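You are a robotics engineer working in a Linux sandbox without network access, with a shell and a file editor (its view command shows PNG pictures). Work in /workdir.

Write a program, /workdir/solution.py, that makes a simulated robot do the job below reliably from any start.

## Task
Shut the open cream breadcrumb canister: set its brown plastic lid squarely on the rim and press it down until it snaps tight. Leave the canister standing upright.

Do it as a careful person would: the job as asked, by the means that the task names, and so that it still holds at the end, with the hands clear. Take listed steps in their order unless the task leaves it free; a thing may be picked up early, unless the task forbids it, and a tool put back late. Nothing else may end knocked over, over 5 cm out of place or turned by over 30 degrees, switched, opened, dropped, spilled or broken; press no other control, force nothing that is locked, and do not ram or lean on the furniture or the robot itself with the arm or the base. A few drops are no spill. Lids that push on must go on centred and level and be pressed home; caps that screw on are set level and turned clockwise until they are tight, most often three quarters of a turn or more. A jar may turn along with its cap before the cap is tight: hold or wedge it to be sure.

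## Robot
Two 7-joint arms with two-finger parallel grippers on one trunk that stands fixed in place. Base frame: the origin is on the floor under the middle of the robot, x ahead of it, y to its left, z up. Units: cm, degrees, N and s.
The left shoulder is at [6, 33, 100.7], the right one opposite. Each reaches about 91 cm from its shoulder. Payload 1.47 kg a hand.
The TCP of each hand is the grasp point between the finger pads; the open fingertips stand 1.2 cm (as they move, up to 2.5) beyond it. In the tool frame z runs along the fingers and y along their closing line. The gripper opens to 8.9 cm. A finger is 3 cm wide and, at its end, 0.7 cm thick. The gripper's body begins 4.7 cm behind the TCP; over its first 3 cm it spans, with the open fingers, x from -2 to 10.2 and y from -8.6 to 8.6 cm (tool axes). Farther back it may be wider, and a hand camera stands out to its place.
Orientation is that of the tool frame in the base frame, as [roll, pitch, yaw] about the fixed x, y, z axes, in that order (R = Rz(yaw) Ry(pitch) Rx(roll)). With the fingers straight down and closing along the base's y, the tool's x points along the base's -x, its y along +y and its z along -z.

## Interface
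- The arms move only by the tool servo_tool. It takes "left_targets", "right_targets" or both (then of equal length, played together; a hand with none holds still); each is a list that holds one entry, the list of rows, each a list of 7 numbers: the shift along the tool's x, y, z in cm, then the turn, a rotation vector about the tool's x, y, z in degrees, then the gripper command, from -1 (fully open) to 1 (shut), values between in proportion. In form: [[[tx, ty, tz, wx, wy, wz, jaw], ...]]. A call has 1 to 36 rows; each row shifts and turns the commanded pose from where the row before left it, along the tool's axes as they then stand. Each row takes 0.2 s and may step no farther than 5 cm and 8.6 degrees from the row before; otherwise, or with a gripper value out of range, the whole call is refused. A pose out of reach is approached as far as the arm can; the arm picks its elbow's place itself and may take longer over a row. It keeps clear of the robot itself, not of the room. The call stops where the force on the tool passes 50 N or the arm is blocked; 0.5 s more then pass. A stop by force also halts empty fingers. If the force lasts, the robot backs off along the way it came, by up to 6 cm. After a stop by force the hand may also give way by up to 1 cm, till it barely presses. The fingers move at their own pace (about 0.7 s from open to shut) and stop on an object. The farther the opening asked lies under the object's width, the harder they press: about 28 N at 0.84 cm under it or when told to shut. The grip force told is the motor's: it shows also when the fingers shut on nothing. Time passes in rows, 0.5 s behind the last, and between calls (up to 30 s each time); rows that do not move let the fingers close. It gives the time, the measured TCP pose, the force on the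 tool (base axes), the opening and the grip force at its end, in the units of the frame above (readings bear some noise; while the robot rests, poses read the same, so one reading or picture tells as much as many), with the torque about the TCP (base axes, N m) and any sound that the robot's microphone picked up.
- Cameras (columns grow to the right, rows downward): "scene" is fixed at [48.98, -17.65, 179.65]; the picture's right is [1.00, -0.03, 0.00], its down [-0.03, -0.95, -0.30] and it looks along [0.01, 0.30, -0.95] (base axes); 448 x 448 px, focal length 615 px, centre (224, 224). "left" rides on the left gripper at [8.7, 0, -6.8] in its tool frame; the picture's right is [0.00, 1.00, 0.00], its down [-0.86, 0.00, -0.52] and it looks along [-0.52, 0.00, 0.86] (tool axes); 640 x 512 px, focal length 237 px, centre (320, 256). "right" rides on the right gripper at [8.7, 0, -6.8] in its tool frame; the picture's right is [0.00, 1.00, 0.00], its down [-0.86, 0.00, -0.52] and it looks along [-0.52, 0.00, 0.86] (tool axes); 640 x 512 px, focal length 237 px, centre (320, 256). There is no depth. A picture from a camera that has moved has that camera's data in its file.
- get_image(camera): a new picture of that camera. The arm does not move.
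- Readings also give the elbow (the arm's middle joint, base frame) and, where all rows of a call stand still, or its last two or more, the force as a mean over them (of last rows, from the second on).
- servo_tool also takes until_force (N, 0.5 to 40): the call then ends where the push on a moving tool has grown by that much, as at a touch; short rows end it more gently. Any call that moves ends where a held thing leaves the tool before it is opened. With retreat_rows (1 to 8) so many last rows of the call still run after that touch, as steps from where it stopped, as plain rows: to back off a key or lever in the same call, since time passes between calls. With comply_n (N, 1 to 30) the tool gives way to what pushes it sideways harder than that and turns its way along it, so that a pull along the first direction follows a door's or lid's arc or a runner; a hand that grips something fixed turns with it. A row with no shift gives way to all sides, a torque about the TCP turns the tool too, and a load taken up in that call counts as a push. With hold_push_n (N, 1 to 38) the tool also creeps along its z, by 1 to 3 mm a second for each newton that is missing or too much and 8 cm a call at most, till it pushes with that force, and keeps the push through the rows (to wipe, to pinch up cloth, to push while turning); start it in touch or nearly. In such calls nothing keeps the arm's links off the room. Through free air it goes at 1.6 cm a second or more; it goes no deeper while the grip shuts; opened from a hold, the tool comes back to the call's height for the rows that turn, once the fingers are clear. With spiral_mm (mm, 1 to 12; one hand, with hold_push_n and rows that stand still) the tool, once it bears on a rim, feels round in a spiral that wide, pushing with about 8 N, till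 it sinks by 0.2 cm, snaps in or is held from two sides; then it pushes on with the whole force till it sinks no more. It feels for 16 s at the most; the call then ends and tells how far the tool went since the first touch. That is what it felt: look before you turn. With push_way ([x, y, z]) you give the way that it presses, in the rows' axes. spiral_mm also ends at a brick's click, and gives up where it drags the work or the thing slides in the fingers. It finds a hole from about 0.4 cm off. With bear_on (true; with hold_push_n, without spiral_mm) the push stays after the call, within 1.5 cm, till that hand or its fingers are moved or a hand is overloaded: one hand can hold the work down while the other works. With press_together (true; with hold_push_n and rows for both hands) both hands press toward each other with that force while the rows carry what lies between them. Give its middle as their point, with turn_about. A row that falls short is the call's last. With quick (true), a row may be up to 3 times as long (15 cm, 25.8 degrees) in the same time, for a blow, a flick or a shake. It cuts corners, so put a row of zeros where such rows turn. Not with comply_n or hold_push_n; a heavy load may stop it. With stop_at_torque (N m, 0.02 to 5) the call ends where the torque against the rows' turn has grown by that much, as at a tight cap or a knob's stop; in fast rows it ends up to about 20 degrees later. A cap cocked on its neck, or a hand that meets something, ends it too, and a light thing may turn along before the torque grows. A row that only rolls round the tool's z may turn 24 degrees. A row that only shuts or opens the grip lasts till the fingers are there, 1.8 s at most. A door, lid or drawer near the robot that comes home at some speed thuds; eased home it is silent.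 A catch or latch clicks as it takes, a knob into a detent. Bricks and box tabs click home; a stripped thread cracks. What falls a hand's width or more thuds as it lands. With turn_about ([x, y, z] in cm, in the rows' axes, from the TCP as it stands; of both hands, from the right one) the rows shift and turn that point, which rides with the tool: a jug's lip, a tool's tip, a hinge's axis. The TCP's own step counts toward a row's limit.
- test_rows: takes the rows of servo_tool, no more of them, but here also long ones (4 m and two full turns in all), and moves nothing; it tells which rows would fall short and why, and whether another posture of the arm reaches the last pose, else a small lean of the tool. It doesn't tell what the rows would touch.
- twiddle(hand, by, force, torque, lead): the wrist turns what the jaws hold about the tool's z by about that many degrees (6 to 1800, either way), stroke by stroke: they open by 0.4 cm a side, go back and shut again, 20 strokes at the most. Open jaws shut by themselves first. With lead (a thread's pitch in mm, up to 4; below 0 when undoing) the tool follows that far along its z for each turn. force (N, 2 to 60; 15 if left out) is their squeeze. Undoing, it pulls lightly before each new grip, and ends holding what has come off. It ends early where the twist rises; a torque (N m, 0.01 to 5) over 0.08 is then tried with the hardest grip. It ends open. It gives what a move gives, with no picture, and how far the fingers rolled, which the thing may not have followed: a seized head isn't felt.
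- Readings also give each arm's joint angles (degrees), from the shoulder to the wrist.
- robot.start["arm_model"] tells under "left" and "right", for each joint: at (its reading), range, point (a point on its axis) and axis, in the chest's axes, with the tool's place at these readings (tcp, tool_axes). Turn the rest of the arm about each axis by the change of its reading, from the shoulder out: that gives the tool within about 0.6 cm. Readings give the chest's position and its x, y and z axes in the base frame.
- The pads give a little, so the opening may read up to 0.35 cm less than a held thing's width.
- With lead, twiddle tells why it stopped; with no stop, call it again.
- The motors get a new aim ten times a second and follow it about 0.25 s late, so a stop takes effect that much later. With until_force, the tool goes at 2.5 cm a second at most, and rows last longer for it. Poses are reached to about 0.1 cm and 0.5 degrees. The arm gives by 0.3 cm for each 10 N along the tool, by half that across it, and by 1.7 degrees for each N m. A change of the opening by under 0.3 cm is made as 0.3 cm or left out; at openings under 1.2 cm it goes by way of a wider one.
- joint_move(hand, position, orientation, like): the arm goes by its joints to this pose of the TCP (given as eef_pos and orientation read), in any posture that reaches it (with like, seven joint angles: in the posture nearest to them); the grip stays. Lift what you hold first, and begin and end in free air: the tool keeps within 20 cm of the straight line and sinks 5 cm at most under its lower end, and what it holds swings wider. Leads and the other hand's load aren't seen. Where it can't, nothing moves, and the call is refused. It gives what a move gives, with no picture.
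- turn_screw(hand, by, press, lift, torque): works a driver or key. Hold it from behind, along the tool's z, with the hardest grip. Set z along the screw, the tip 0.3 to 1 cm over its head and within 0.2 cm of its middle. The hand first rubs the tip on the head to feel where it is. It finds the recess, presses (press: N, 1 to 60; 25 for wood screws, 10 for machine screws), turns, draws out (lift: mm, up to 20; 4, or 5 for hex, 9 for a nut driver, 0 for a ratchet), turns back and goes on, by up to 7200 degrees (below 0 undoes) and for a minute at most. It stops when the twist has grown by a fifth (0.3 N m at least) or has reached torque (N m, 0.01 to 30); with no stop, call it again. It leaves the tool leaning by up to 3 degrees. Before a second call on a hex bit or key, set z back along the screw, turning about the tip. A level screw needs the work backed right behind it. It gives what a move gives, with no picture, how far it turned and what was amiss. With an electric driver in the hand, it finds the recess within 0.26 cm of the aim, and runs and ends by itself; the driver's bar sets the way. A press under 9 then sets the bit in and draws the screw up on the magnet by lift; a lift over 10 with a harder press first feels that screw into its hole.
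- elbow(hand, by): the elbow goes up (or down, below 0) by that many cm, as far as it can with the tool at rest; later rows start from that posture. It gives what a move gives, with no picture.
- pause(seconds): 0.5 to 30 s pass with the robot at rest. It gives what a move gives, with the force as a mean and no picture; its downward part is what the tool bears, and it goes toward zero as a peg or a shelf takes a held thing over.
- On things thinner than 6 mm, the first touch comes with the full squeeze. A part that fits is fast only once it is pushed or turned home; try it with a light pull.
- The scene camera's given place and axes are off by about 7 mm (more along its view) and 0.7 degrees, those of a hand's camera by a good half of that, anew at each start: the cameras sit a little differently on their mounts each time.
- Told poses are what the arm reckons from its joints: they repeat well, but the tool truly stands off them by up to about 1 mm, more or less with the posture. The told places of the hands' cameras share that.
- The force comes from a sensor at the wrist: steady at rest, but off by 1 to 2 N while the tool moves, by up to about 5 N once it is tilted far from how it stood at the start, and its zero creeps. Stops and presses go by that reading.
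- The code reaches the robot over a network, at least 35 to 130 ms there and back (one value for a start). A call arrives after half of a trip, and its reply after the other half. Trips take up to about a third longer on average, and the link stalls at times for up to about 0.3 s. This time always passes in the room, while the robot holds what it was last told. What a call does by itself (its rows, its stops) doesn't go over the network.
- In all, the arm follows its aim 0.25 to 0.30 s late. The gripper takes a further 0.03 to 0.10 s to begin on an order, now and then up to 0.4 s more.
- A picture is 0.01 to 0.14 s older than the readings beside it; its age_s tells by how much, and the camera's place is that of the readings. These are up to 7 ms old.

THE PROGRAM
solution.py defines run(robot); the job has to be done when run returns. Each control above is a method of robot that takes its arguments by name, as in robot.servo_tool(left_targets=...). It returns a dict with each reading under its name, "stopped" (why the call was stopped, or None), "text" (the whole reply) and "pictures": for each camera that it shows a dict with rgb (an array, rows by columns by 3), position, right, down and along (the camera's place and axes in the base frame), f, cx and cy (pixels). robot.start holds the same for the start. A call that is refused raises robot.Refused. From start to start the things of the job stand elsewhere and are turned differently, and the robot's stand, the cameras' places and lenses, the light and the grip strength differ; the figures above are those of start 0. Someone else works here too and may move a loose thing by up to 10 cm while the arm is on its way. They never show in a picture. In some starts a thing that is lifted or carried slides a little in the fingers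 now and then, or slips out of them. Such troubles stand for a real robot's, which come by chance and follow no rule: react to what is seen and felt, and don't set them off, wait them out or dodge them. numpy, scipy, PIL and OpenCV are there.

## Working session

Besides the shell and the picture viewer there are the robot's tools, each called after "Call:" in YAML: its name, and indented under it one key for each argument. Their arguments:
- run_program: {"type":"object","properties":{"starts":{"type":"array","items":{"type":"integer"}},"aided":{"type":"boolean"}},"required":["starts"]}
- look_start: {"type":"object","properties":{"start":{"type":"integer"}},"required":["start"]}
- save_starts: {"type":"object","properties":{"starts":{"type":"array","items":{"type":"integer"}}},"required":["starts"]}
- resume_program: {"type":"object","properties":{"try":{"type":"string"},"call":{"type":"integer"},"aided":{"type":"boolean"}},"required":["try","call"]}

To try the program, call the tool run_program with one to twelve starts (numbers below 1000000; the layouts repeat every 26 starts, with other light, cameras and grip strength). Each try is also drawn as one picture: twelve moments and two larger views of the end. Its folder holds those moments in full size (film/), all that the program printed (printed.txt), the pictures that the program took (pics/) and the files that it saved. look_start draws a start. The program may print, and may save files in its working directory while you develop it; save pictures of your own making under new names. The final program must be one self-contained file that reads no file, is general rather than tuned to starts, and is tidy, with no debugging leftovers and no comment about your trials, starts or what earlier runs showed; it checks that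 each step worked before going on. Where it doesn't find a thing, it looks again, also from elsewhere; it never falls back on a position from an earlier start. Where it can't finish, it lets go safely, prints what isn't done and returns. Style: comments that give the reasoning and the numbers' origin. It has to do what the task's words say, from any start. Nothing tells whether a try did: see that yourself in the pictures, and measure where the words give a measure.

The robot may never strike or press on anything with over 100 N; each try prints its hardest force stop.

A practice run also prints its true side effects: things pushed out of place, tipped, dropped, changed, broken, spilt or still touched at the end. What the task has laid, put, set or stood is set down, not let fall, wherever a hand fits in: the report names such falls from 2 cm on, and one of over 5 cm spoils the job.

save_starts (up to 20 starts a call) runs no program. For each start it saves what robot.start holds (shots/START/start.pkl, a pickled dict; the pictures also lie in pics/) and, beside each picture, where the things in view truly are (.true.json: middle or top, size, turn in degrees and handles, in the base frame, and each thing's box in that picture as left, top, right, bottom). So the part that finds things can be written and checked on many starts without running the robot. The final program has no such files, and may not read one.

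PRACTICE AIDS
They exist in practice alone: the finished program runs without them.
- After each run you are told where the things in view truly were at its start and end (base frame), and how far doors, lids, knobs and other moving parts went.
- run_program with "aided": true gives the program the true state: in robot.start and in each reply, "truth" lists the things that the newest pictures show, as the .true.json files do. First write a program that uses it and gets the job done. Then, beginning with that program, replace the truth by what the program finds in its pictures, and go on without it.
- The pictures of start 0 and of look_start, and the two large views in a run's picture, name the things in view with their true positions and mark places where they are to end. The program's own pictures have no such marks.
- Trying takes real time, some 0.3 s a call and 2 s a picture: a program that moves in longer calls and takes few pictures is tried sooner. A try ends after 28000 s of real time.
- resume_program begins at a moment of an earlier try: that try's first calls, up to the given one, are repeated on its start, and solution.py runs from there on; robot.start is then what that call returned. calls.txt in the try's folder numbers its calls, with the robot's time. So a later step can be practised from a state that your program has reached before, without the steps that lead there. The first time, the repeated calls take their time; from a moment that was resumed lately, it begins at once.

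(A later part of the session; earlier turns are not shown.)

View /workdir/runs/003_start0/film.png

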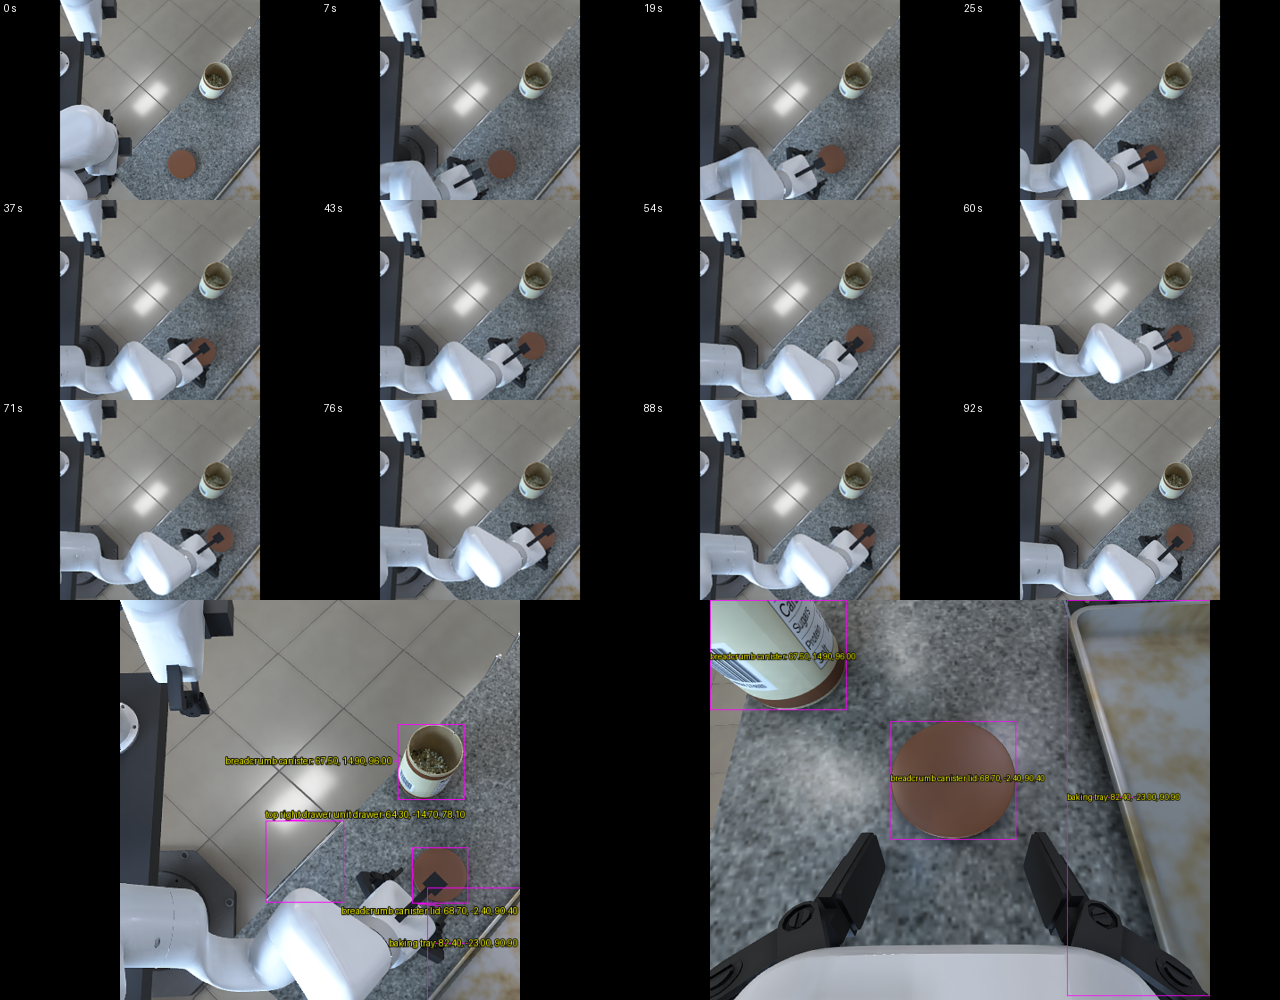

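```bash
cd /workdir/runs/003_start0/pics; ls *_right.png | tail -12; python3 -c "
import cv2,numpy as np,glob
fs=sorted(glob.glob('*_right.png'))
fs=[fs[1]]+fs[-4:-1]
ims=[cv2.imread(f) for f in fs]
M=np.vstack([np.hstack(ims[:2]),np.hstack(ims[2:])])
cv2.imwrite('/workdir/tmp/m.png',cv2.resize(M,None,fx=1.5,fy=1.5,interpolation=cv2.INTER_CUBIC))
"; grep -o "stop .*" ../printed.txt | grep -v None | sort | uniq
```

```text
066_right.png
068_right.png
071_right.png
075_right.png
080_right.png
082_right.png
085_right.png
089_right.png
094_right.png
096_right.png
099_right.png
103_right.png
stop stopped in row 1 (right hand): the force on the tool passed its limit at 50 N (the readings are from after the stop); the commanded pose is now the measured one t 15.2
stop stopped in row 4 (right hand): the held thing left the tool; the commanded pose is now the measured one t 54.5
stop stopped in row 9 (right hand): the force on the tool changed by as much as was asked; the commanded pose now lies on the row's line, as far along as the tool got t 6.9
```

View /workdir/tmp/m.png

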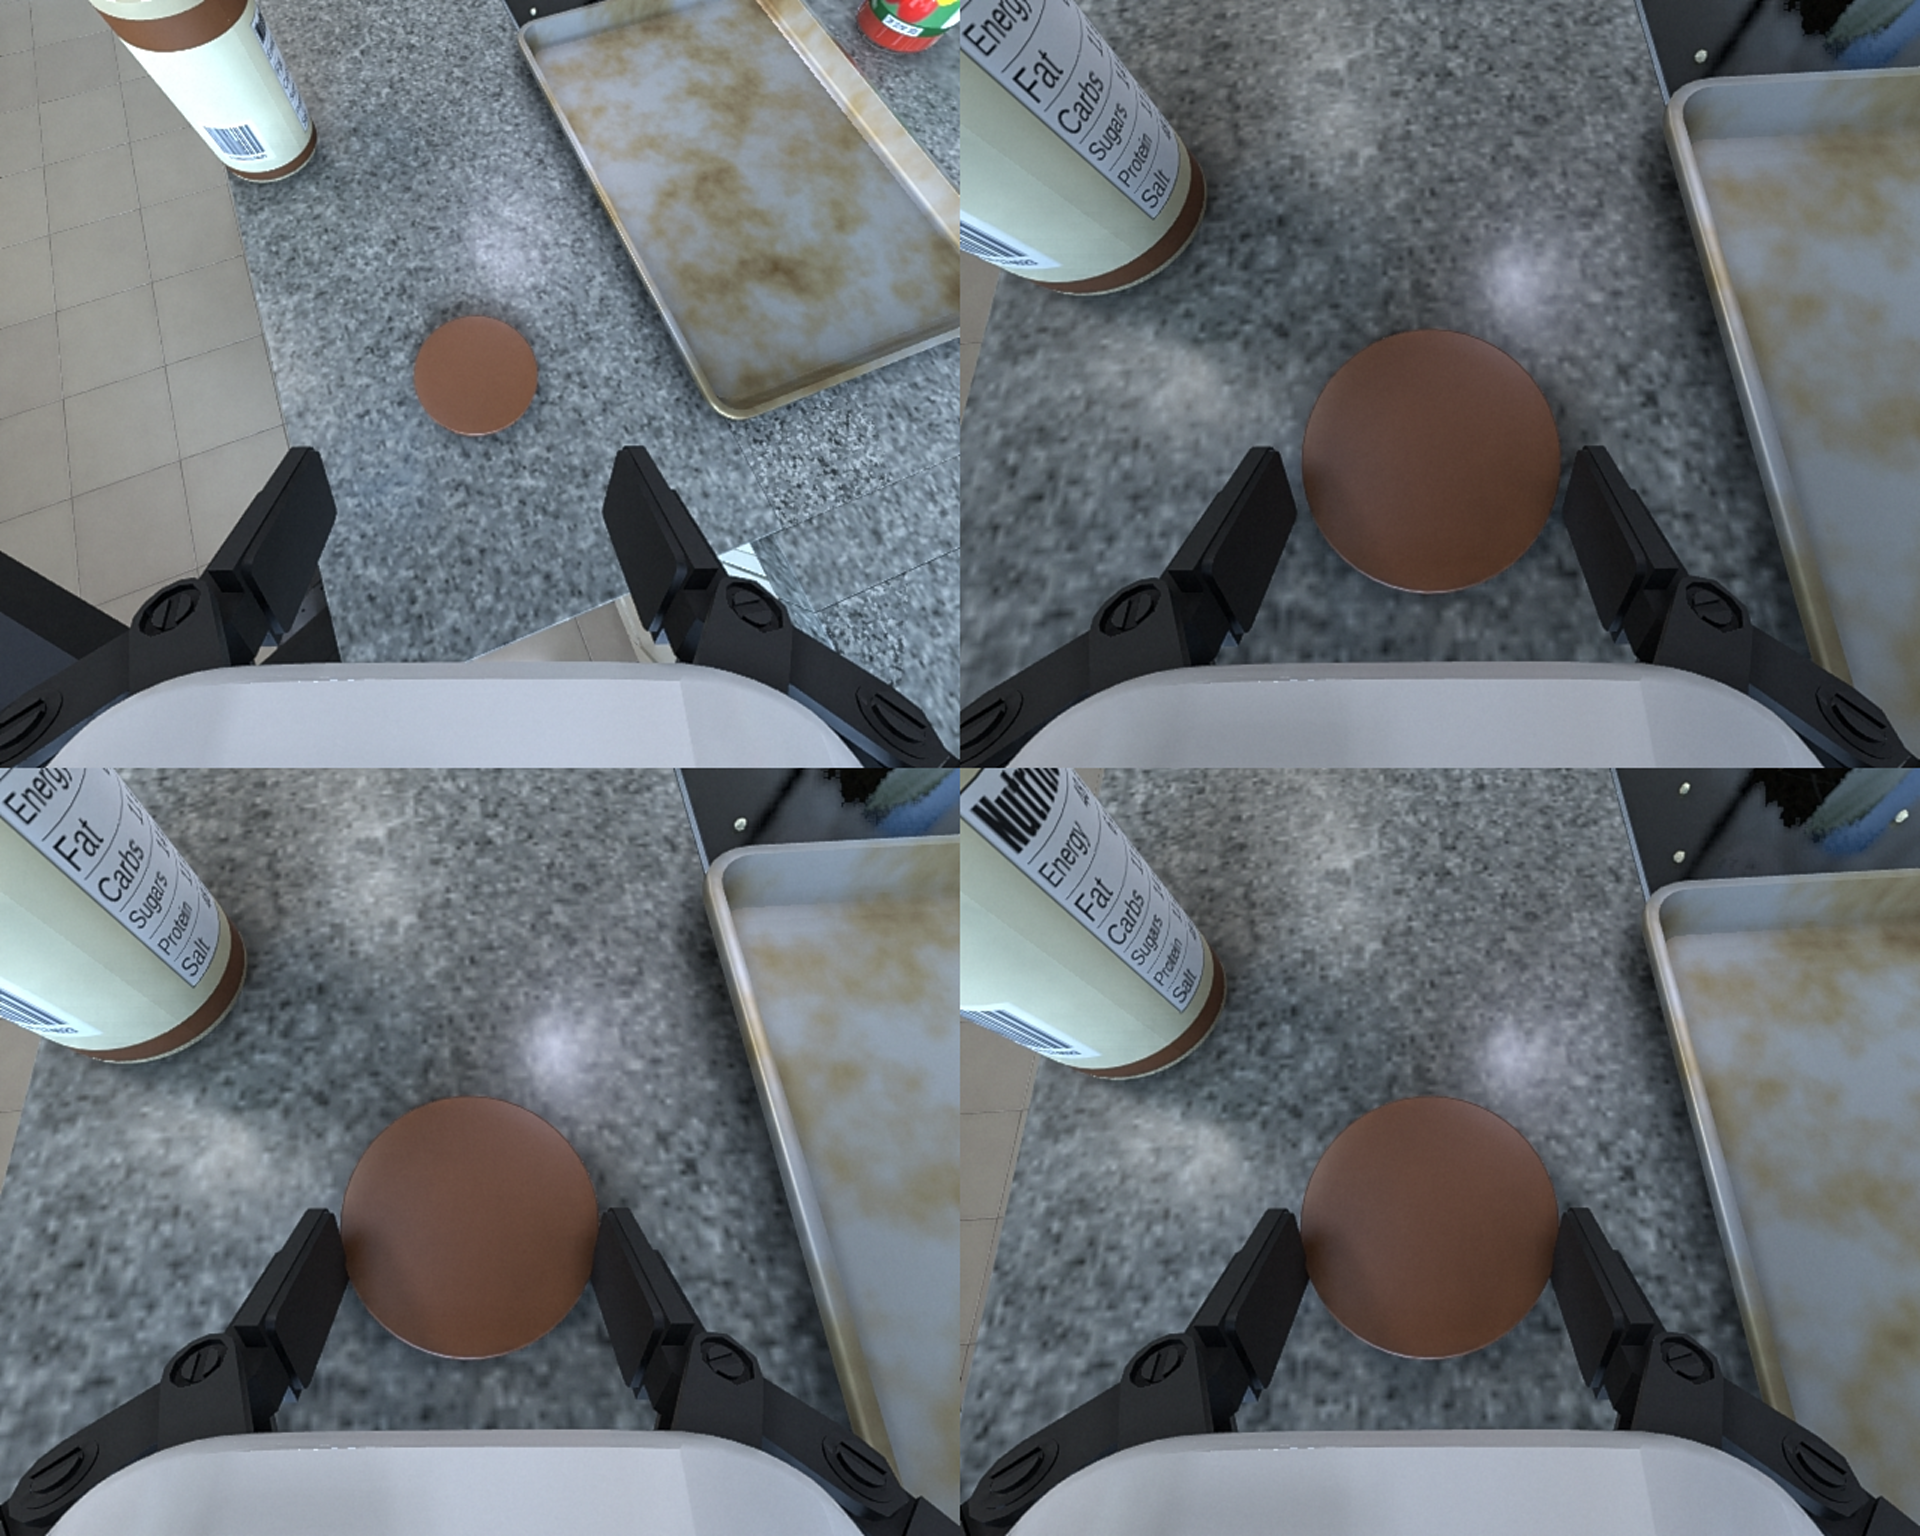

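```bash
cd /workdir; cat > dev/lib1.py <<'EOF'
import numpy as np, cv2
from scipy.spatial.transform import Rotation as Rot
np.set_printoptions(precision=2, suppress=True, linewidth=160)
UP = np.array([0, 0, 1.])
LID = 'breadcrumb canister lid'; CAN = 'breadcrumb canister'

class Arm:
    def __init__(s, robot, hand):
        s.robot, s.hand = robot, hand
        s.r = robot.start
        s.jaw = -1.0
        s.sync()
    def sync(s): s.cp, s.cR = s.p, s.R
    @property
    def p(s): return np.array(s.r[s.hand + '_eef_pos'], float)
    @property
    def R(s): return Rot.from_euler('xyz', s.r[s.hand + '_orientation'], degrees=True).as_matrix()
    @property
    def F(s): return np.array(s.r[s.hand + '_wrist_force'], float)
    @property
    def w(s): return s.r[s.hand + '_width']
    def rows(s, p, R, step=4.0, turn=8.0):
        p0, R0 = s.cp, s.cR
        rv = Rot.from_matrix(R0.T @ R).as_rotvec(degrees=True)
        n = int(max(1, np.ceil(np.linalg.norm(p - p0) / step), np.ceil(np.linalg.norm(rv) / turn)))
        out = []
        Rk = R0
        for k in range(n):
            out.append(list(map(float, Rk.T @ (p - p0) / n)) + list(map(float, rv / n)) + [s.jaw])
            Rk = Rk @ Rot.from_rotvec(rv / n, degrees=True).as_matrix()
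        return out
    def servo(s, rows, **kw):
        s.r = s.robot.servo_tool(**{s.hand + '_targets': [rows]}, **kw)
        return s.r
    def jm(s, p, R, like=None):
        kw = {} if like is None else dict(like=like)
        s.r = s.robot.joint_move(hand=s.hand, position=list(map(float, p)), orientation=rpy(R), **kw)
        s.cp, s.cR = np.array(p, float), R
        s.log('jm %s' % p)
    def go(s, p, R=None, step=4.0, **kw):
        p = np.array(p, float)
        R = s.cR if R is None else R
        rows = s.rows(p, R, step)
        p0 = s.cp
        for i in range(0, len(rows), 36):
            s.servo(rows[i:i + 36], **kw)
            if s.r['stopped']: break
        if s.r['stopped']:
            if "row's line" in s.r['stopped']:
                u = (p - p0) / np.linalg.norm(p - p0)
                s.cp, s.cR = p0 + u * ((s.p - p0) @ u), R
            else: s.sync()
        else: s.cp, s.cR = p, R
        s.log('go %s' % p)
        return s.r
    def grip(s, jaw, n=1):
        s.jaw = float(jaw)
        s.servo([[0, 0, 0, 0, 0, 0, s.jaw]] * n)
        if s.r['stopped']: s.sync()
        s.log('grip %.2f' % jaw)
    def log(s, t):
        h = s.hand
        print(t, '->', s.p, 'err', s.p - s.cp, Rot.from_matrix(s.R @ s.cR.T).as_rotvec(degrees=True).round(1), 'F', s.F, 'w', s.r[h + '_width'], 'g', s.r[h + '_grasp_force'], 'stop', s.r['stopped'], 't', s.r['time'])
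        extra = [l for l in s.r['text'].split('\n') if not l.startswith(('left', 'right', 'time', 'chest', 'stopped'))]
        if extra: print('    ', extra)

def truth(r, name):
    for t in r['truth']:
        if t['name'] == name: return t
def tr(r, name=LID):
    t = truth(r, name)
    print('   TRUE', name[-3:], None if t is None else (t['centre'], t['yaw'], t['tilt'], t['foot_top_z']))
    return None if t is None else np.array(t['centre'])
def lean(yaw, th):
    y, t = np.radians(yaw), np.radians(th)
    a = np.array([np.cos(y), np.sin(y), 0]); up = np.array([0, 0, 1.])
    z = a * np.sin(t) - up * np.cos(t); x = a * np.cos(t) + up * np.sin(t)
    return np.column_stack([x, np.cross(z, x), z])
def rpy(R): return [float(v) for v in Rot.from_matrix(R).as_euler('xyz', degrees=True)]
def tip(w): return float(np.interp(w, [0, 4.4, 7.08, 8.0, 8.5, 8.88], [2.49, 2.42, 1.92, 1.61, 1.44, 1.29]))
def hor(yaw): return np.array([np.cos(np.radians(yaw)), np.sin(np.radians(yaw)), 0])
def jaw_of(w): return float(np.clip(1 - 2 * w / 8.88, -1, 1))
EOF
cat > dev/e3.py <<'EOF'
def run(robot):
    lid = np.array(truth(robot.start, LID)['centre'])
    A = Arm(robot, 'right')
    yaw, th = 25, 45
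    R = lean(yaw, th)
    A.jm(lid - 8 * hor(yaw) + 14 * UP, R)
    A.go(lid - 9 * hor(yaw) + 3 * UP, R)
    A.go(lid - 9 * hor(yaw), R, step=0.2, until_force=2)
    z0 = A.p[2]
    print('touch z', z0)
    for yaw, d in ((25, 0.6), (25, 0), (33, 0.6), (33, 0), (41, 0.6), (41, 0), (45, -1.5), (20, -1.5), (13, -1.5)):
        print('==== yaw', yaw, 'd', d)
        R = lean(yaw, th); a = hor(yaw)
        t = np.radians(th)
        front = -1.5 * np.cos(t) + 1.4 * np.sin(t) + 0.75 / np.tan(t)
        g = lid - (d + front) * a; g[2] = z0 + 0.2
        A.go(g - 4 * a + 1 * UP, R)
        A.go(g - 4 * a, R, step=1)
        A.go(g, R, step=0.4)
        l = tr(robot.get_image(camera='right')); print('   rel', (l - A.p) @ a)
        A.grip(jaw_of(7.6))
        A.go(g + 1.5 * UP, R, step=0.5)
        l = tr(robot.get_image(camera='right')); print('   rel', (l - A.p) @ a)
        A.go(g, R, step=0.5)
        A.grip(-1)
        A.go(g - 4 * a, R, step=1)
        lid = tr(robot.get_image(camera='right'))
EOF
cat dev/lib1.py dev/e3.py > solution.py
```

```text
(no output)
```

Call:
run_program:
  starts: [0]
  aided: true

```text
start 0: the program ran to its end; ended at 108 s after 102 calls; force stops 1, the hardest at 50 N; side effects: none; picture: runs/004_start0/film.png
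truly, at the start (base frame, cm): breadcrumb canister middle [67.5, 14.9, 96.0], turned 174.0 degrees; breadcrumb canister lid middle [55.9, -10.6, 90.4], turned -135.0 degrees
truly, at the end (base frame, cm): breadcrumb canister middle [67.5, 14.9, 96.0], turned 174.0 degrees; breadcrumb canister lid middle [54.6, -9.9, 90.4], turned -131.0 degrees; top right drawer unit drawer middle [64.3, -14.7, 78.1], slid to 0.0 (shut 0.0, open 47.5); second right drawer unit drawer middle [64.3, -14.7, 63.7], slid to 0.0 (shut 0.0, open 47.5); baking tray middle [82.4, -23.0, 90.9], turned -135.0 degrees; third right drawer unit drawer middle [64.3, -14.7, 49.3], slid to 0.0 (shut 0.0, open 47.5)
truly, parts that move: top right drawer unit drawer slides from 0 (shut) to 475 (open) mm: 0 at the start, 0 to 0 on the way, 0 at the end; second right drawer unit drawer slides from 0 (shut) to 475 (open) mm: 0 at the start, 0 to 0 on the way, 0 at the end; third right drawer unit drawer slides from 0 (shut) to 475 (open) mm: 0 at the start, 0 to 0 on the way, 0 at the end
0.01 0.05] [-0.2 -0.2 -0.2] F [ 0.3 -2.2  1.3] w 8.84 g 28.1 stop None t 92.9
     ['stops so far: 1, the hardest at 50 N']
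   TRUE lid ([56.2, -9.6, 92.0], -132.0, 0, [91.5, 92.4])
   rel -0.6475932521191378
go [56.67 -9.42 92.16] -> [56.78 -9.43 92.14] err [ 0.11 -0.01 -0.02] [-0.3 -0.1 -0.3] F [-0.1 -2.3  1.1] w 8.84 g 27.9 stop None t 94.3
     ['stops so far: 1, the hardest at 50 N']
grip -1.00 -> [56.77 -9.43 92.14] err [ 0.1  -0.01 -0.02] [-0.3 -0.1 -0.3] F [-0.4 -2.2  1.3] w 8.88 g 0.1 stop None t 95.6
     ['stops so far: 1, the hardest at 50 N']
go [ 52.91 -10.79  92.16] -> [ 53.   -10.76  92.15] err [ 0.09  0.03 -0.01] [-0.3 -0.1 -0.3] F [-0.1 -2.4  1.1] w 8.88 g 0.1 stop None t 97.2
     ['stops so far: 1, the hardest at 50 N']
   TRUE lid ([56.1, -9.6, 90.4], -132.0, 0, [90.0, 90.9])
==== yaw 13 d -1.5
go [ 53.   -10.32  93.16] -> [ 53.12 -10.34  93.13] err [ 0.12 -0.02 -0.03] [ 0.1 -0.2 -0.3] F [-0.1 -2.5  1.2] w 8.88 g 0.1 stop None t 98.2
     ['stops so far: 1, the hardest at 50 N']
go [ 53.   -10.32  92.16] -> [ 53.1  -10.27  92.16] err [0.1  0.05 0.  ] [-0.  -0.1 -0.4] F [-0.4 -2.5  1.3] w 8.88 g 0.0 stop None t 99.1
     ['stops so far: 1, the hardest at 50 N']
go [56.9  -9.42 92.16] -> [56.94 -9.4  92.17] err [0.04 0.02 0.01] [-0.  -0.2 -0.4] F [-1.1 -2.7  4. ] w 8.92 g 0.4 stop None t 101.7
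     ['stops so far: 1, the hardest at 50 N']
   TRUE lid ([57.2, -9.3, 90.4], -132.0, 0, [90.0, 90.9])
   rel 0.27583132227855256
grip -0.71 -> [56.9  -9.4  92.21] err [0.   0.02 0.05] [-0.2 -0.2 -0.4] F [-1.1 -2.3  3.2] w 8.92 g 24.8 stop None t 102.8
     ['stops so far: 1, the hardest at 50 N']
go [56.9  -9.42 93.66] -> [56.91 -9.41 93.64] err [ 0.01  0.01 -0.02] [-0.1 -0.2 -0.3] F [-0.1 -2.7  0.9] w 8.92 g 0.1 stop None t 104.0
     ['stops so far: 1, the hardest at 50 N']
   TRUE lid ([57.2, -9.3, 91.9], -131.0, 0, [91.4, 92.4])
   rel 0.3073119347655493
go [56.9  -9.42 92.16] -> [56.92 -9.39 92.25] err [0.02 0.03 0.09] [-0.2 -0.3 -0.4] F [ 0.6 -2.5  3. ] w 8.88 g 24.4 stop None t 105.4
     ['stops so far: 1, the hardest at 50 N']
grip -1.00 -> [56.94 -9.41 92.14] err [ 0.04  0.01 -0.02] [-0.2 -0.3 -0.3] F [-0.3 -2.4  1.4] w 8.92 g 0.6 stop None t 106.7
     ['stops so far: 1, the hardest at 50 N']
go [ 53.   -10.32  92.16] -> [ 53.01 -10.36  92.16] err [ 0.01 -0.04  0.  ] [-0.2 -0.4 -0.3] F [ 0.  -2.7  1. ] w 8.88 g 0.0 stop None t 108.2
     ['stops so far: 1, the hardest at 50 N']
   TRUE lid ([54.6, -9.9, 90.4], -131.0, 0, [90.0, 90.9])
```

```bash
cd /workdir; d=$(ls -d runs/* | tail -1); cut -c1-200 $d/printed.txt
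```

```text
jm [ 48.65 -13.98 104.4 ] -> [ 48.63 -14.04 104.4 ] err [-0.02 -0.06  0.  ] [-0.   0.2  0.1] F [-0.3 -2.1  1.1] w 8.88 g 0.2 stop None t 3.0
go [ 47.74 -14.4   93.4 ] -> [ 47.72 -14.39  93.45] err [-0.02  0.01  0.05] [ 0.  -0.1  0.1] F [-0.4 -2.1  1.2] w 8.88 g 0.1 stop None t 4.3
go [ 47.74 -14.4   90.4 ] -> [ 47.75 -14.38  91.96] err [0.01 0.02 0.  ] [-0.1  0.1  0. ] F [-0.3 -1.8  1.3] w 8.88 g 0.1 stop stopped in row 9 (right hand): the force on the tool changed by as much a
touch z 91.96
==== yaw 25 d 0.6
go [ 51.12 -12.83  93.16] -> [ 51.12 -12.78  93.17] err [0.   0.05 0.01] [-0.   0.1  0.1] F [-0.5 -1.9  1.5] w 8.88 g 0.0 stop None t 7.6
go [ 51.12 -12.83  92.16] -> [ 51.05 -12.88  92.24] err [-0.07 -0.05  0.08] [0.1 0.2 0.2] F [-0.5 -1.9  1. ] w 8.88 g 0.1 stop None t 8.6
go [ 54.74 -11.14  92.16] -> [ 54.58 -11.26  92.23] err [-0.16 -0.12  0.07] [0.3 0.6 0.5] F [-0.4 -1.8  1.2] w 8.88 g 0.0 stop None t 11.3
   TRUE lid ([55.9, -10.6, 90.4], -135.0, 0, [90.0, 90.9])
   rel 1.47525433163724
grip -0.71 -> [ 54.59 -11.29  92.27] err [-0.15 -0.15  0.11] [0.2 0.5 0.5] F [-0.4 -1.9  1.3] w 8.52 g 23.4 stop None t 12.4
go [ 54.74 -11.14  93.66] -> [ 54.67 -11.25  93.7 ] err [-0.07 -0.11  0.04] [0.2 0.5 0.5] F [-0.2 -2.3  0.9] w 8.52 g 23.4 stop None t 13.6
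   TRUE lid ([56.0, -10.5, 91.9], -135.0, 0, [91.4, 92.4])
   rel 1.5223530530642675
go [ 54.74 -11.14  92.16] -> [ 54.64 -11.24  92.26] err [-0.1 -0.1  0.1] [0.2 0.7 0.6] F [-0.6 -2.1  1.8] w 8.52 g 22.9 stop None t 15.0
grip -1.00 -> [ 54.63 -11.24  92.25] err [-0.11 -0.1   0.09] [0.2 0.7 0.6] F [-0.3 -2.   1.3] w 8.88 g 0.0 stop None t 16.0
go [ 51.12 -12.83  92.16] -> [ 50.97 -13.02  92.18] err [-0.15 -0.19  0.02] [0.2 0.5 0.5] F [-0.1 -2.1  1. ] w 8.88 g 0.0 stop None t 17.4
   TRUE lid ([55.9, -10.5, 90.4], -135.0, 0, [90.0, 90.9])
==== yaw 25 d 0
go [ 51.66 -12.48  93.16] -> [ 51.53 -12.61  93.19] err [-0.13 -0.13  0.03] [0.2 0.4 0.5] F [-0.1 -2.2  1. ] w 8.88 g 0.1 stop None t 18.8
go [ 51.66 -12.48  92.16] -> [ 51.61 -12.6   92.32] err [-0.05 -0.12  0.16] [0.3 0.9 0.6] F [-0.3 -1.9  1.1] w 8.88 g 0.1 stop None t 19.8
go [ 55.28 -10.79  92.16] -> [ 55.21 -10.91  92.24] err [-0.07 -0.12  0.08] [0.2 1.3 0.7] F [-0.3 -2.1  0.9] w 8.88 g 0.0 stop None t 22.4
   TRUE lid ([55.9, -10.5, 90.4], -135.0, 0, [90.0, 90.9])
   rel 0.7986258603689732
grip -0.71 -> [ 55.18 -10.9   92.27] err [-0.1  -0.11  0.11] [0.2 1.3 0.7] F [ 0.1 -2.9  4.4] w 8.68 g 27.7 stop None t 23.5
go [ 55.28 -10.79  93.66] -> [ 55.11 -10.91  93.59] err [-0.17 -0.12 -0.07] [0.2 1.5 0.8] F [-0.8 -3.4 -0.7] w 8.68 g 26.8 stop None t 25.0
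   TRUE lid ([56.0, -10.5, 91.9], -135.0, 0, [91.5, 92.4])
   rel 0.9798874177763058
go [ 55.28 -10.79  92.16] -> [ 55.18 -10.9   92.24] err [-0.1  -0.11  0.08] [0.2 1.6 0.7] F [-5.2 -3.3  8.5] w 8.68 g 28.0 stop None t 26.4
grip -1.00 -> [ 55.18 -10.9   92.31] err [-0.1  -0.11  0.15] [0.1 1.4 0.7] F [-0.4 -1.9  1.1] w 8.88 g 0.1 stop None t 27.8
go [ 51.66 -12.48  92.16] -> [ 51.62 -12.67  92.39] err [-0.04 -0.19  0.23] [0.1 1.1 0.7] F [-0.3 -2.   1.2] w 8.88 g 0.1 stop None t 29.2
   TRUE lid ([55.9, -10.4, 90.4], -135.0, 0, [90.0, 90.9])
==== yaw 33 d 0.6
go [ 51.47 -13.28  93.16] -> [ 51.49 -13.45  93.34] err [ 0.02 -0.17  0.18] [0.2 1.5 0.9] F [-0.4 -1.5  0.6] w 8.88 g 0.0 stop None t 30.4
go [ 51.47 -13.28  92.16] -> [ 51.41 -13.42  92.42] err [-0.06 -0.14  0.26] [0.4 1.3 1. ] F [-0.3 -1.8  0.9] w 8.88 g 0.1 stop None t 31.3
go [ 54.83 -11.1   92.16] -> [ 54.77 -11.22  92.3 ] err [-0.06 -0.12  0.14] [0.4 1.4 1. ] F [-0.3 -1.6  0.7] w 8.88 g 0.0 stop None t 34.1
   TRUE lid ([55.9, -10.4, 90.4], -135.0, 0, [90.0, 90.9])
   rel 1.3943017504906476
grip -0.71 -> [ 54.76 -11.22  92.31] err [-0.07 -0.12  0.15] [0.4 1.5 1. ] F [-0.2 -1.6  1.2] w 8.48 g 27.7 stop None t 35.8
go [ 54.83 -11.1   93.66] -> [ 54.75 -11.22  93.73] err [-0.08 -0.12  0.07] [0.4 1.4 1. ] F [-0.5 -1.9  0.6] w 8.48 g 27.4 stop None t 37.0
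   TRUE lid ([55.9, -10.3, 91.9], -135.0, 0, [91.4, 92.3])
   rel 1.4655390653510614
go [ 54.83 -11.1   92.16] -> [ 54.77 -11.19  92.33] err [-0.06 -0.09  0.17] [0.4 1.5 1. ] F [-0.5 -1.3  0.6] w 8.48 g 27.6 stop None t 38.3
grip -1.00 -> [ 54.76 -11.19  92.32] err [-0.07 -0.09  0.16] [0.4 1.5 1. ] F [-0.2 -1.4  0.6] w 8.88 g 0.0 stop None t 39.3
go [ 51.47 -13.28  92.16] -> [ 51.38 -13.49  92.37] err [-0.09 -0.21  0.21] [0.4 1.5 0.9] F [-0.3 -1.7  1.3] w 8.88 g 0.1 stop None t 41.0
   TRUE lid ([55.9, -10.3, 90.4], -134.0, 0, [90.0, 90.9])
==== yaw 33 d 0
go [ 51.98 -12.85  93.16] -> [ 51.91 -13.02  93.3 ] err [-0.07 -0.17  0.14] [0.4 1.5 1. ] F [-0.5 -2.1  0.5] w 8.88 g 0.0 stop None t 42.0
go [ 51.98 -12.85  92.16] -> [ 51.91 -13.03  92.4 ] err [-0.07 -0.18  0.24] [0.5 1.4 1. ] F [-0.4 -1.9  0.5] w 8.88 g 0.0 stop None t 42.8
go [ 55.33 -10.67  92.16] -> [ 55.27 -10.74  92.24] err [-0.06 -0.07  0.08] [0.4 1.4 1. ] F [-0.6 -1.9  0.5] w 8.88 g 0.1 stop None t 45.6
   TRUE lid ([55.9, -10.2, 90.4], -134.0, 0, [90.0, 90.9])
   rel 0.8224675367137284
grip -0.71 -> [ 55.27 -10.73  92.27] err [-0.06 -0.06  0.11] [0.4 1.5 1. ] F [ 0.1 -1.8  1.8] w 8.76 g 27.8 stop None t 46.8
go [ 55.33 -10.67  93.66] -> [ 55.21 -10.82  93.68] err [-0.12 -0.15  0.02] [0.4 1.5 1. ] F [-0.8 -2.   0.7] w 8.76 g 27.9 stop None t 48.0
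   TRUE lid ([55.9, -10.2, 91.9], -134.0, 0, [91.5, 92.4])
   rel 0.916358893591658
go [ 55.33 -10.67  92.16] -> [ 55.26 -10.72  92.27] err [-0.07 -0.05  0.11] [0.4 1.5 1. ] F [-0.2 -1.7  1.6] w 8.76 g 28.0 stop None t 49.3
grip -1.00 -> [ 55.25 -10.73  92.26] err [-0.08 -0.06  0.1 ] [0.4 1.5 1. ] F [-0.2 -1.5  0.9] w 8.88 g 0.1 stop None t 50.1
go [ 51.98 -12.85  92.16] -> [ 51.87 -13.03  92.32] err [-0.11 -0.18  0.16] [0.4 1.5 1. ] F [-0.1 -1.4  0.7] w 8.88 g 0.0 stop None t 51.7
   TRUE lid ([55.9, -10.2, 90.4], -134.0, 0, [90.0, 90.9])
==== yaw 41 d 0.6
go [ 51.92 -13.66  93.16] -> [ 51.89 -13.83  93.36] err [-0.03 -0.17  0.2 ] [0.1 1.3 0.7] F [-0.3 -1.1  0.4] w 8.88 g 0.0 stop None t 52.7
go [ 51.92 -13.66  92.16] -> [ 51.87 -13.81  92.31] err [-0.05 -0.15  0.15] [0.2 1.3 0.6] F [-0.6 -1.2  0.7] w 8.88 g 0.1 stop None t 53.5
go [ 54.93 -11.04  92.16] -> [ 54.83 -11.23  92.29] err [-0.1  -0.19  0.13] [0.2 1.3 0.6] F [-0.3 -1.2  0.5] w 8.88 g 0.1 stop None t 56.1
   TRUE lid ([55.9, -10.2, 90.4], -134.0, 0, [90.0, 90.9])
   rel 1.4832800506985895
grip -0.71 -> [ 54.82 -11.22  92.32] err [-0.11 -0.18  0.16] [0.2 1.4 0.7] F [-0.1 -1.   1.8] w 8.52 g 23.5 stop None t 57.4
go [ 54.93 -11.04  93.66] -> [ 54.82 -11.17  93.75] err [-0.11 -0.13  0.09] [0.2 1.3 0.6] F [-0.5 -1.5  0.5] w 8.52 g 23.0 stop None t 58.6
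   TRUE lid ([55.9, -10.0, 91.9], -135.0, 0, [91.4, 92.4])
   rel 1.582675410559486
go [ 54.93 -11.04  92.16] -> [ 54.82 -11.17  92.31] err [-0.11 -0.13  0.15] [0.2 1.3 0.6] F [-0.1 -1.4  1. ] w 8.52 g 22.8 stop None t 59.9
grip -1.00 -> [ 54.82 -11.17  92.29] err [-0.11 -0.13  0.13] [0.2 1.3 0.6] F [-0.5 -1.4  0.6] w 8.88 g 0.1 stop None t 60.7
go [ 51.92 -13.66  92.16] -> [ 51.81 -13.88  92.3 ] err [-0.11 -0.22  0.14] [0.2 1.3 0.6] F [ 0.  -1.3  0.7] w 8.88 g 0.1 stop None t 62.1
   TRUE lid ([55.9, -10.1, 90.4], -135.0, 0, [90.0, 90.9])
==== yaw 41 d 0
go [ 52.37 -13.17  93.16] -> [ 52.26 -13.33  93.31] err [-0.11 -0.16  0.15] [0.2 1.3 0.7] F [ 0.  -1.3  0.6] w 8.88 g 0.1 stop None t 63.1
go [ 52.37 -13.17  92.16] -> [ 52.27 -13.37  92.39] err [-0.1  -0.2   0.23] [0.2 1.3 0.6] F [-0.6 -1.3  0.6] w 8.88 g 0.0 stop None t 63.9
go [ 55.39 -10.55  92.16] -> [ 55.22 -10.66  92.27] err [-0.17 -0.11  0.11] [0.2 1.3 0.7] F [-0.3 -1.6  0.7] w 8.88 g 0.0 stop None t 66.5
   TRUE lid ([55.9, -10.0, 90.4], -135.0, 0, [90.0, 90.9])
   rel 0.9462014736852197
grip -0.71 -> [ 55.21 -10.7   92.36] err [-0.18 -0.15  0.2 ] [0.1 1.2 0.6] F [-0.8 -0.8  2.6] w 8.68 g 27.1 stop None t 67.6
go [ 55.39 -10.55  93.66] -> [ 55.22 -10.8   93.71] err [-0.17 -0.25  0.05] [0.2 1.3 0.6] F [-0.6 -1.4  0.4] w 8.68 g 27.5 stop None t 68.8
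   TRUE lid ([55.9, -10.0, 91.8], -134.0, 1, [91.3, 92.3])
   rel 1.038049737743891
go [ 55.39 -10.55  92.16] -> [ 55.2  -10.68  92.37] err [-0.19 -0.13  0.21] [0.1 1.1 0.7] F [ 0.2 -1.4  2.2] w 8.68 g 27.2 stop None t 70.2
grip -1.00 -> [ 55.2  -10.67  92.26] err [-0.19 -0.12  0.1 ] [0.1 1.1 0.7] F [-0.6 -1.2  0.7] w 8.88 g 0.1 stop None t 71.5
go [ 52.37 -13.17  92.16] -> [ 52.21 -13.42  92.3 ] err [-0.16 -0.25  0.14] [0.1 1.  0.7] F [-0.2 -1.1  0.5] w 8.88 g 0.1 stop None t 72.9
   TRUE lid ([55.9, -9.9, 90.4], -133.0, 0, [90.0, 90.9])
==== yaw 45 d -1.5
go [ 53.65 -12.15  93.16] -> [ 53.54 -12.32  93.32] err [-0.11 -0.17  0.16] [0.2 1.2 0.5] F [-0.5 -1.4  0.3] w 8.88 g 0.1 stop None t 73.9
go [ 53.65 -12.15  92.16] -> [ 53.46 -12.35  92.26] err [-0.19 -0.2   0.1 ] [0.3 1.1 0.5] F [-0.4 -1.1  0.8] w 8.88 g 0.0 stop None t 74.7
go [56.48 -9.32 92.16] -> [56.33 -9.41 92.23] err [-0.15 -0.09  0.07] [0.2 1.2 0.6] F [-0.7 -1.2  0.5] w 8.88 g 0.1 stop None t 77.5
   TRUE lid ([56.0, -9.6, 90.4], -132.0, 0, [90.0, 90.9])
   rel -0.3676955262170032
grip -0.71 -> [56.32 -9.44 92.26] err [-0.16 -0.12  0.1 ] [0.3 1.1 0.8] F [-0.5 -1.2  0.6] w 8.88 g 28.2 stop None t 78.7
go [56.48 -9.32 93.66] -> [56.33 -9.44 93.72] err [-0.15 -0.12  0.06] [0.2 1.2 0.8] F [-0.6 -1.   0.2] w 8.88 g 28.0 stop None t 79.9
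   TRUE lid ([56.0, -9.6, 91.9], -132.0, 0, [91.4, 92.4])
   rel -0.34648232278140717
go [56.48 -9.32 92.16] -> [56.29 -9.43 92.28] err [-0.19 -0.11  0.12] [0.3 1.1 0.8] F [-0.2 -1.2  0.6] w 8.88 g 28.2 stop None t 81.2
grip -1.00 -> [56.28 -9.43 92.27] err [-0.2  -0.11  0.11] [0.2 1.2 0.8] F [-0.4 -1.1  0.7] w 8.88 g 0.0 stop None t 82.0
go [ 53.65 -12.15  92.16] -> [ 53.46 -12.37  92.27] err [-0.19 -0.22  0.11] [0.2 1.2 0.8] F [-0.6 -1.1  0.8] w 8.88 g 0.0 stop None t 83.7
   TRUE lid ([55.9, -9.7, 90.4], -133.0, 0, [90.0, 90.9])
==== yaw 20 d -1.5
go [ 52.91 -10.79  93.16] -> [ 52.71 -11.    93.37] err [-0.2  -0.21  0.21] [0.5 1.5 0.9] F [-0.1 -2.   0.9] w 8.88 g 0.1 stop None t 85.2
go [ 52.91 -10.79  92.16] -> [ 52.58 -11.2   91.93] err [0. 0. 0.] [0. 0. 0.] F [-1.9 -3.1  4.5] w 8.96 g 0.6 stop stopped in row 1 (right hand): the force on the tool passed its limit at 50 N (the re
     ['stops so far: 1, the hardest at 50 N']
go [56.67 -9.42 92.16] -> [56.77 -9.43 92.03] err [ 0.1  -0.01 -0.13] [-0.4 -0.  -0.3] F [-0.2 -2.5  0.9] w 8.88 g 0.0 stop None t 90.6
     ['stops so far: 1, the hardest at 50 N']
   TRUE lid ([56.2, -9.6, 90.4], -132.0, 0, [90.0, 90.9])
   rel -0.5937682182133317
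grip -0.71 -> [56.78 -9.4  92.14] err [ 0.11  0.02 -0.02] [-0.3 -0.1 -0.3] F [-0.4 -2.3  1.8] w 8.84 g 28.4 stop None t 91.7
     ['stops so far: 1, the hardest at 50 N']
go [56.67 -9.42 93.66] -> [56.82 -9.41 93.71] err [0.15 0.01 0.05] [-0.2 -0.2 -0.2] F [ 0.3 -2.2  1.3] w 8.84 g 28.1 stop None t 92.9
     ['stops so far: 1, the hardest at 50 N']
   TRUE lid ([56.2, -9.6, 92.0], -132.0, 0, [91.5, 92.4])
   rel -0.6475932521191378
go [56.67 -9.42 92.16] -> [56.78 -9.43 92.14] err [ 0.11 -0.01 -0.02] [-0.3 -0.1 -0.3] F [-0.1 -2.3  1.1] w 8.84 g 27.9 stop None t 94.3
     ['stops so far: 1, the hardest at 50 N']
grip -1.00 -> [56.77 -9.43 92.14] err [ 0.1  -0.01 -0.02] [-0.3 -0.1 -0.3] F [-0.4 -2.2  1.3] w 8.88 g 0.1 stop None t 95.6
     ['stops so far: 1, the hardest at 50 N']
go [ 52.91 -10.79  92.16] -> [ 53.   -10.76  92.15] err [ 0.09  0.03 -0.01] [-0.3 -0.1 -0.3] F [-0.1 -2.4  1.1] w 8.88 g 0.1 stop None t 97.2
     ['stops so far: 1, the hardest at 50 N']
   TRUE lid ([56.1, -9.6, 90.4], -132.0, 0, [90.0, 90.9])
==== yaw 13 d -1.5
go [ 53.   -10.32  93.16] -> [ 53.12 -10.34  93.13] err [ 0.12 -0.02 -0.03] [ 0.1 -0.2 -0.3] F [-0.1 -2.5  1.2] w 8.88 g 0.1 stop None t 98.2
     ['stops so far: 1, the hardest at 50 N']
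go [ 53.   -10.32  92.16] -> [ 53.1  -10.27  92.16] err [0.1  0.05 0.  ] [-0.  -0.1 -0.4] F [-0.4 -2.5  1.3] w 8.88 g 0.0 stop None t 99.1
     ['stops so far: 1, the hardest at 50 N']
go [56.9  -9.42 92.16] -> [56.94 -9.4  92.17] err [0.04 0.02 0.01] [-0.  -0.2 -0.4] F [-1.1 -2.7  4. ] w 8.92 g 0.4 stop None t 101.7
     ['stops so far: 1, the hardest at 50 N']
   TRUE lid ([57.2, -9.3, 90.4], -132.0, 0, [90.0, 90.9])
   rel 0.27583132227855256
grip -0.71 -> [56.9  -9.4  92.21] err [0.   0.02 0.05] [-0.2 -0.2 -0.4] F [-1.1 -2.3  3.2] w 8.92 g 24.8 stop None t 102.8
     ['stops so far: 1, the hardest at 50 N']
go [56.9  -9.42 93.66] -> [56.91 -9.41 93.64] err [ 0.01  0.01 -0.02] [-0.1 -0.2 -0.3] F [-0.1 -2.7  0.9] w 8.92 g 0.1 stop None t 104.0
     ['stops so far: 1, the hardest at 50 N']
   TRUE lid ([57.2, -9.3, 91.9], -131.0, 0, [91.4, 92.4])
   rel 0.3073119347655493
go [56.9  -9.42 92.16] -> [56.92 -9.39 92.25] err [0.02 0.03 0.09] [-0.2 -0.3 -0.4] F [ 0.6 -2.5  3. ] w 8.88 g 24.4 stop None t 105.4
     ['stops so far: 1, the hardest at 50 N']
grip -1.00 -> [56.94 -9.41 92.14] err [ 0.04  0.01 -0.02] [-0.2 -0.3 -0.3] F [-0.3 -2.4  1.4] w 8.92 g 0.6 stop None t 106.7
     ['stops so far: 1, the hardest at 50 N']
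go [ 53.   -10.32  92.16] -> [ 53.01 -10.36  92.16] err [ 0.01 -0.04  0.  ] [-0.2 -0.4 -0.3] F [ 0.  -2.7  1. ] w 8.88 g 0.0 stop None t 108.2
     ['stops so far: 1, the hardest at 50 N']
   TRUE lid ([54.6, -9.9, 90.4], -131.0, 0, [90.0, 90.9])
```

```bash
cd /workdir; grep -n -E " (8[3-9]|90)\.[0-9] s" runs/004_start0/calls.txt; cat > dev/e4.py <<'EOF'
def run(robot):
    A = Arm(robot, 'right')
    print(robot.start['text'])
    A.servo([[-0.7071, 0, 0.7071, 0, 0, 0, -1]])
    print(A.r['text'])
    robot.get_image(camera='scene')
EOF
cat dev/lib1.py dev/e4.py > solution.py
```

```text
79:79 83.7 s servo_tool
80:80 83.8 s get_image
81:81 85.2 s servo_tool
82:82 87.5 s servo_tool
83:83 90.6 s servo_tool
84:84 90.7 s get_image
```

Call:
resume_program:
  try: "004_start0"
  call: 81
  aided: true

```text
start 0: the program ran to its end; ended at 88 s after 2 calls; force stops 1, the hardest at 50 N; side effects: none; picture: runs/005_start0/film.png
truly, at the start (base frame, cm): breadcrumb canister middle [67.5, 14.9, 96.0], turned 174.0 degrees; breadcrumb canister lid middle [55.9, -10.6, 90.4], turned -135.0 degrees
truly, at the end (base frame, cm): breadcrumb canister middle [67.5, 14.9, 96.0], turned 174.0 degrees; breadcrumb canister lid middle [55.9, -9.7, 90.4], turned -133.0 degrees; top right drawer unit drawer middle [64.3, -14.7, 78.1], slid to 0.0 (shut 0.0, open 47.5); second right drawer unit drawer middle [64.3, -14.7, 63.7], slid to 0.0 (shut 0.0, open 47.5); baking tray middle [82.4, -23.0, 90.9], turned -135.0 degrees; third right drawer unit drawer middle [64.3, -14.7, 49.3], slid to 0.0 (shut 0.0, open 47.5)
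truly, parts that move: top right drawer unit drawer slides from 0 (shut) to 475 (open) mm: 0 at the start, 0 to 0 on the way, 0 at the end; second right drawer unit drawer slides from 0 (shut) to 475 (open) mm: 0 at the start, 0 to 0 on the way, 0 at the end; third right drawer unit drawer slides from 0 (shut) to 475 (open) mm: 0 at the start, 0 to 0 on the way, 0 at the end
time: 85.2
left_eef_pos: [35.9, 15.6, 125.73]
left_orientation: [-180.0, 0.0, -180.0]
left_wrist_force: [-0.3, -0.1, 0.3]
left_wrist_torque: [-0.01, -0.03, -0.02]
left_width: 8.88
left_grasp_force: 0.0
left_joint angles: [33.2, -13.8, -2.2, 81.8, -0.6, 112.0, -149.2]
left_elbow: [4.5, 34.2, 130.4]
right_eef_pos: [52.71, -11.01, 93.38]
right_orientation: [-178.6, -43.8, 19.9]
right_wrist_force: [-0.1, -2.0, 0.9]
right_wrist_torque: [0.18, 0.08, 0.19]
right_width: 8.88
right_grasp_force: 0.2
right_joint angles: [17.7, 2.0, 21.6, 133.3, 99.7, -12.7, -86.3]
right_elbow: [11.09, -29.41, 129.79]
right joints allow a turn about the tool's z of: [340.0, -120.0]
chest position: [-0.0, 0.0, 100.68]
chest axes: [[1.0, 0.0, -0.0001], [0.0, 1.0, 0.0], [0.0001, 0.0, 1.0]]
time: 87.5
left_eef_pos: [35.88, 15.6, 125.74]
left_orientation: [-180.0, 0.0, -180.0]
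left_wrist_force: [-0.2, -0.3, 0.1]
left_wrist_torque: [0.03, -0.02, -0.02]
left_width: 8.88
left_grasp_force: 0.1
left_joint angles: [33.2, -13.8, -2.2, 81.8, -0.6, 112.0, -149.2]
left_elbow: [4.5, 34.2, 130.4]
right_eef_pos: [52.66, -11.05, 91.94]
right_orientation: [179.4, -41.9, 21.5]
right_wrist_force: [-0.8, -3.1, 3.1]
right_wrist_torque: [0.25, 0.13, 0.23]
right_width: 8.92
right_grasp_force: 1.4
right_joint angles: [-5.8, 5.9, 46.4, 132.4, 98.7, -16.5, -87.6]
right_elbow: [12.88, -29.9, 129.5]
right joints allow a turn about the tool's z of: [340.0, -90.0]
chest position: [-0.01, 0.0, 100.68]
chest axes: [[1.0, 0.0, 0.0001], [0.0, 1.0, 0.0], [-0.0001, 0.0, 1.0]]
stops so far: 1, the hardest at 50 N
stopped in row 1 (right hand): the force on the tool passed its limit at 50 N (the readings are from after the stop); the commanded pose is now the measured one
```

```bash
cd /workdir; cat >> dev/lib1.py <<'EOF'

SH = {'left': np.array([6, 33, 100.7]), 'right': np.array([6, -33, 100.7])}
def azim(hand, p):
    d = np.asarray(p)[:2] - SH[hand][:2]
    return float(np.degrees(np.arctan2(d[1], d[0])))
def planar(hand, p, th):
    t = np.radians(th)
    rho = np.linalg.norm(np.asarray(p)[:2] - SH[hand][:2]) - 24.67 * np.sin(t) - 7.6 * np.cos(t)
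    h = p[2] - SH[hand][2] + 24.67 * np.cos(t) - 7.6 * np.sin(t)
    D = np.hypot(rho, h); L1, L2 = 29.77, 35.11
    a1 = np.degrees(np.arctan2(rho, h) - np.arccos(np.clip((L1**2 + D**2 - L2**2) / (2 * L1 * D), -1, 1)))
    bend = 180 - np.degrees(np.arccos(np.clip((L1**2 + L2**2 - D**2) / (2 * L1 * L2), -1, 1)))
    q2 = a1 - 10.16; q4 = bend + 10.16 + 12.75
    az = azim(hand, p)
    return [float(v) for v in (az if hand == 'right' else -az, q2, 0, q4, 0, 180 - th - q2 - q4, 0)]
_log = Arm.log
def _log2(s, t):
    h = s.hand
    print(t, '->', s.p, 'err', s.p - s.cp, Rot.from_matrix(s.R @ s.cR.T).as_rotvec(degrees=True).round(1), 'F', s.F, 'w', s.r[h + '_width'], 'g', s.r[h + '_grasp_force'], 'q', [round(v) for v in s.r[h + '_joint angles']], 't', s.r['time'])
    extra = [l for l in s.r['text'].split('\n') if not l.startswith(('left', 'right', 'time', 'chest', 'stops so far'))]
    if extra: print('    ', extra)
Arm.log = _log2
def rgo(A, p, th, **kw): return A.go(p, lean(azim(A.hand, p), th), **kw)
def rjm(A, p, th): return A.jm(p, lean(azim(A.hand, p), th), like=planar(A.hand, p, th))
EOF
cat > dev/e5.py <<'EOF'
def run(robot):
    lid = np.array(truth(robot.start, LID)['centre'])
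    can = np.array(truth(robot.start, CAN)['centre'])
    B = Arm(robot, 'right')
    p = np.array([36, -40, 122.]); B.go(p, B.cR)
    A = Arm(robot, 'left'); th = 45
    a = hor(azim('left', lid))
    print(planar('left', lid - 4 * a + 20 * UP, th))
    rjm(A, lid - 4 * a + 20 * UP, th)
    rgo(A, lid - 6 * a + 3 * UP, th)
    rgo(A, lid - 6 * a, th, step=0.2, until_force=2)
    z0 = A.p[2]
    g = lid - 1.1 * a; g[2] = z0 + 0.2
    rgo(A, g - 4.9 * a, th, step=1)
    rgo(A, g, th, step=0.5)
    l = tr(robot.get_image(camera='left')); print('   rel', (l - A.p) @ a)
    A.grip(jaw_of(7.6))
    rgo(A, g + 15 * UP, th, step=2)
    l = tr(robot.get_image(camera='left')); print('   rel', (l - A.p) @ a)
    rel = A.R.T @ (l - A.p)
    R = lean(azim('left', can), th)
    top = np.array([can[0], can[1], 102.45]) - R @ rel
    rgo(A, top + 3 * UP, th, step=2)
    tr(robot.get_image(camera='left'))
    rgo(A, top + 0.7 * UP, th, step=1)
    tr(robot.get_image(camera='left'))
    rgo(A, top - 1.2 * UP, th, step=0.1, until_force=2)
    r = robot.get_image(camera='left'); tr(r); tr(r, CAN)
    A.grip(-1)
    r = robot.get_image(camera='left'); tr(r); tr(r, CAN)
    a = hor(azim('left', can))
    rgo(A, A.cp - 3 * a + 1 * UP, th, step=0.5)
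    rgo(A, A.cp + 4 * UP, th, step=2)
    r = robot.get_image(camera='left'); tr(r); tr(r, CAN)
    A.grip(1)
    t = np.radians(th)
    corner = (-1.5 * np.cos(t) + 2.49 * np.sin(t)) * a - (1.5 * np.sin(t) + 2.49 * np.cos(t)) * UP
    top = np.array([can[0], can[1], 102.9]) - corner
    rgo(A, top + 1 * UP, th, step=2)
    rgo(A, top - 1 * UP, th, step=0.1, until_force=2)
    r = robot.get_image(camera='left'); tr(r); tr(r, CAN)
    for k in range(10):
        rgo(A, A.cp - 0.12 * UP, th, step=0.1)
        if -A.F[2] > 35 or A.F[2] > 35: break
    r = robot.get_image(camera='left'); tr(r); tr(r, CAN)
    rgo(A, A.cp + 5 * UP, th, step=1)
    r = robot.get_image(camera='left'); tr(r); tr(r, CAN)
EOF
cat dev/lib1.py dev/e5.py > solution.py
```

```text
(no output)
```

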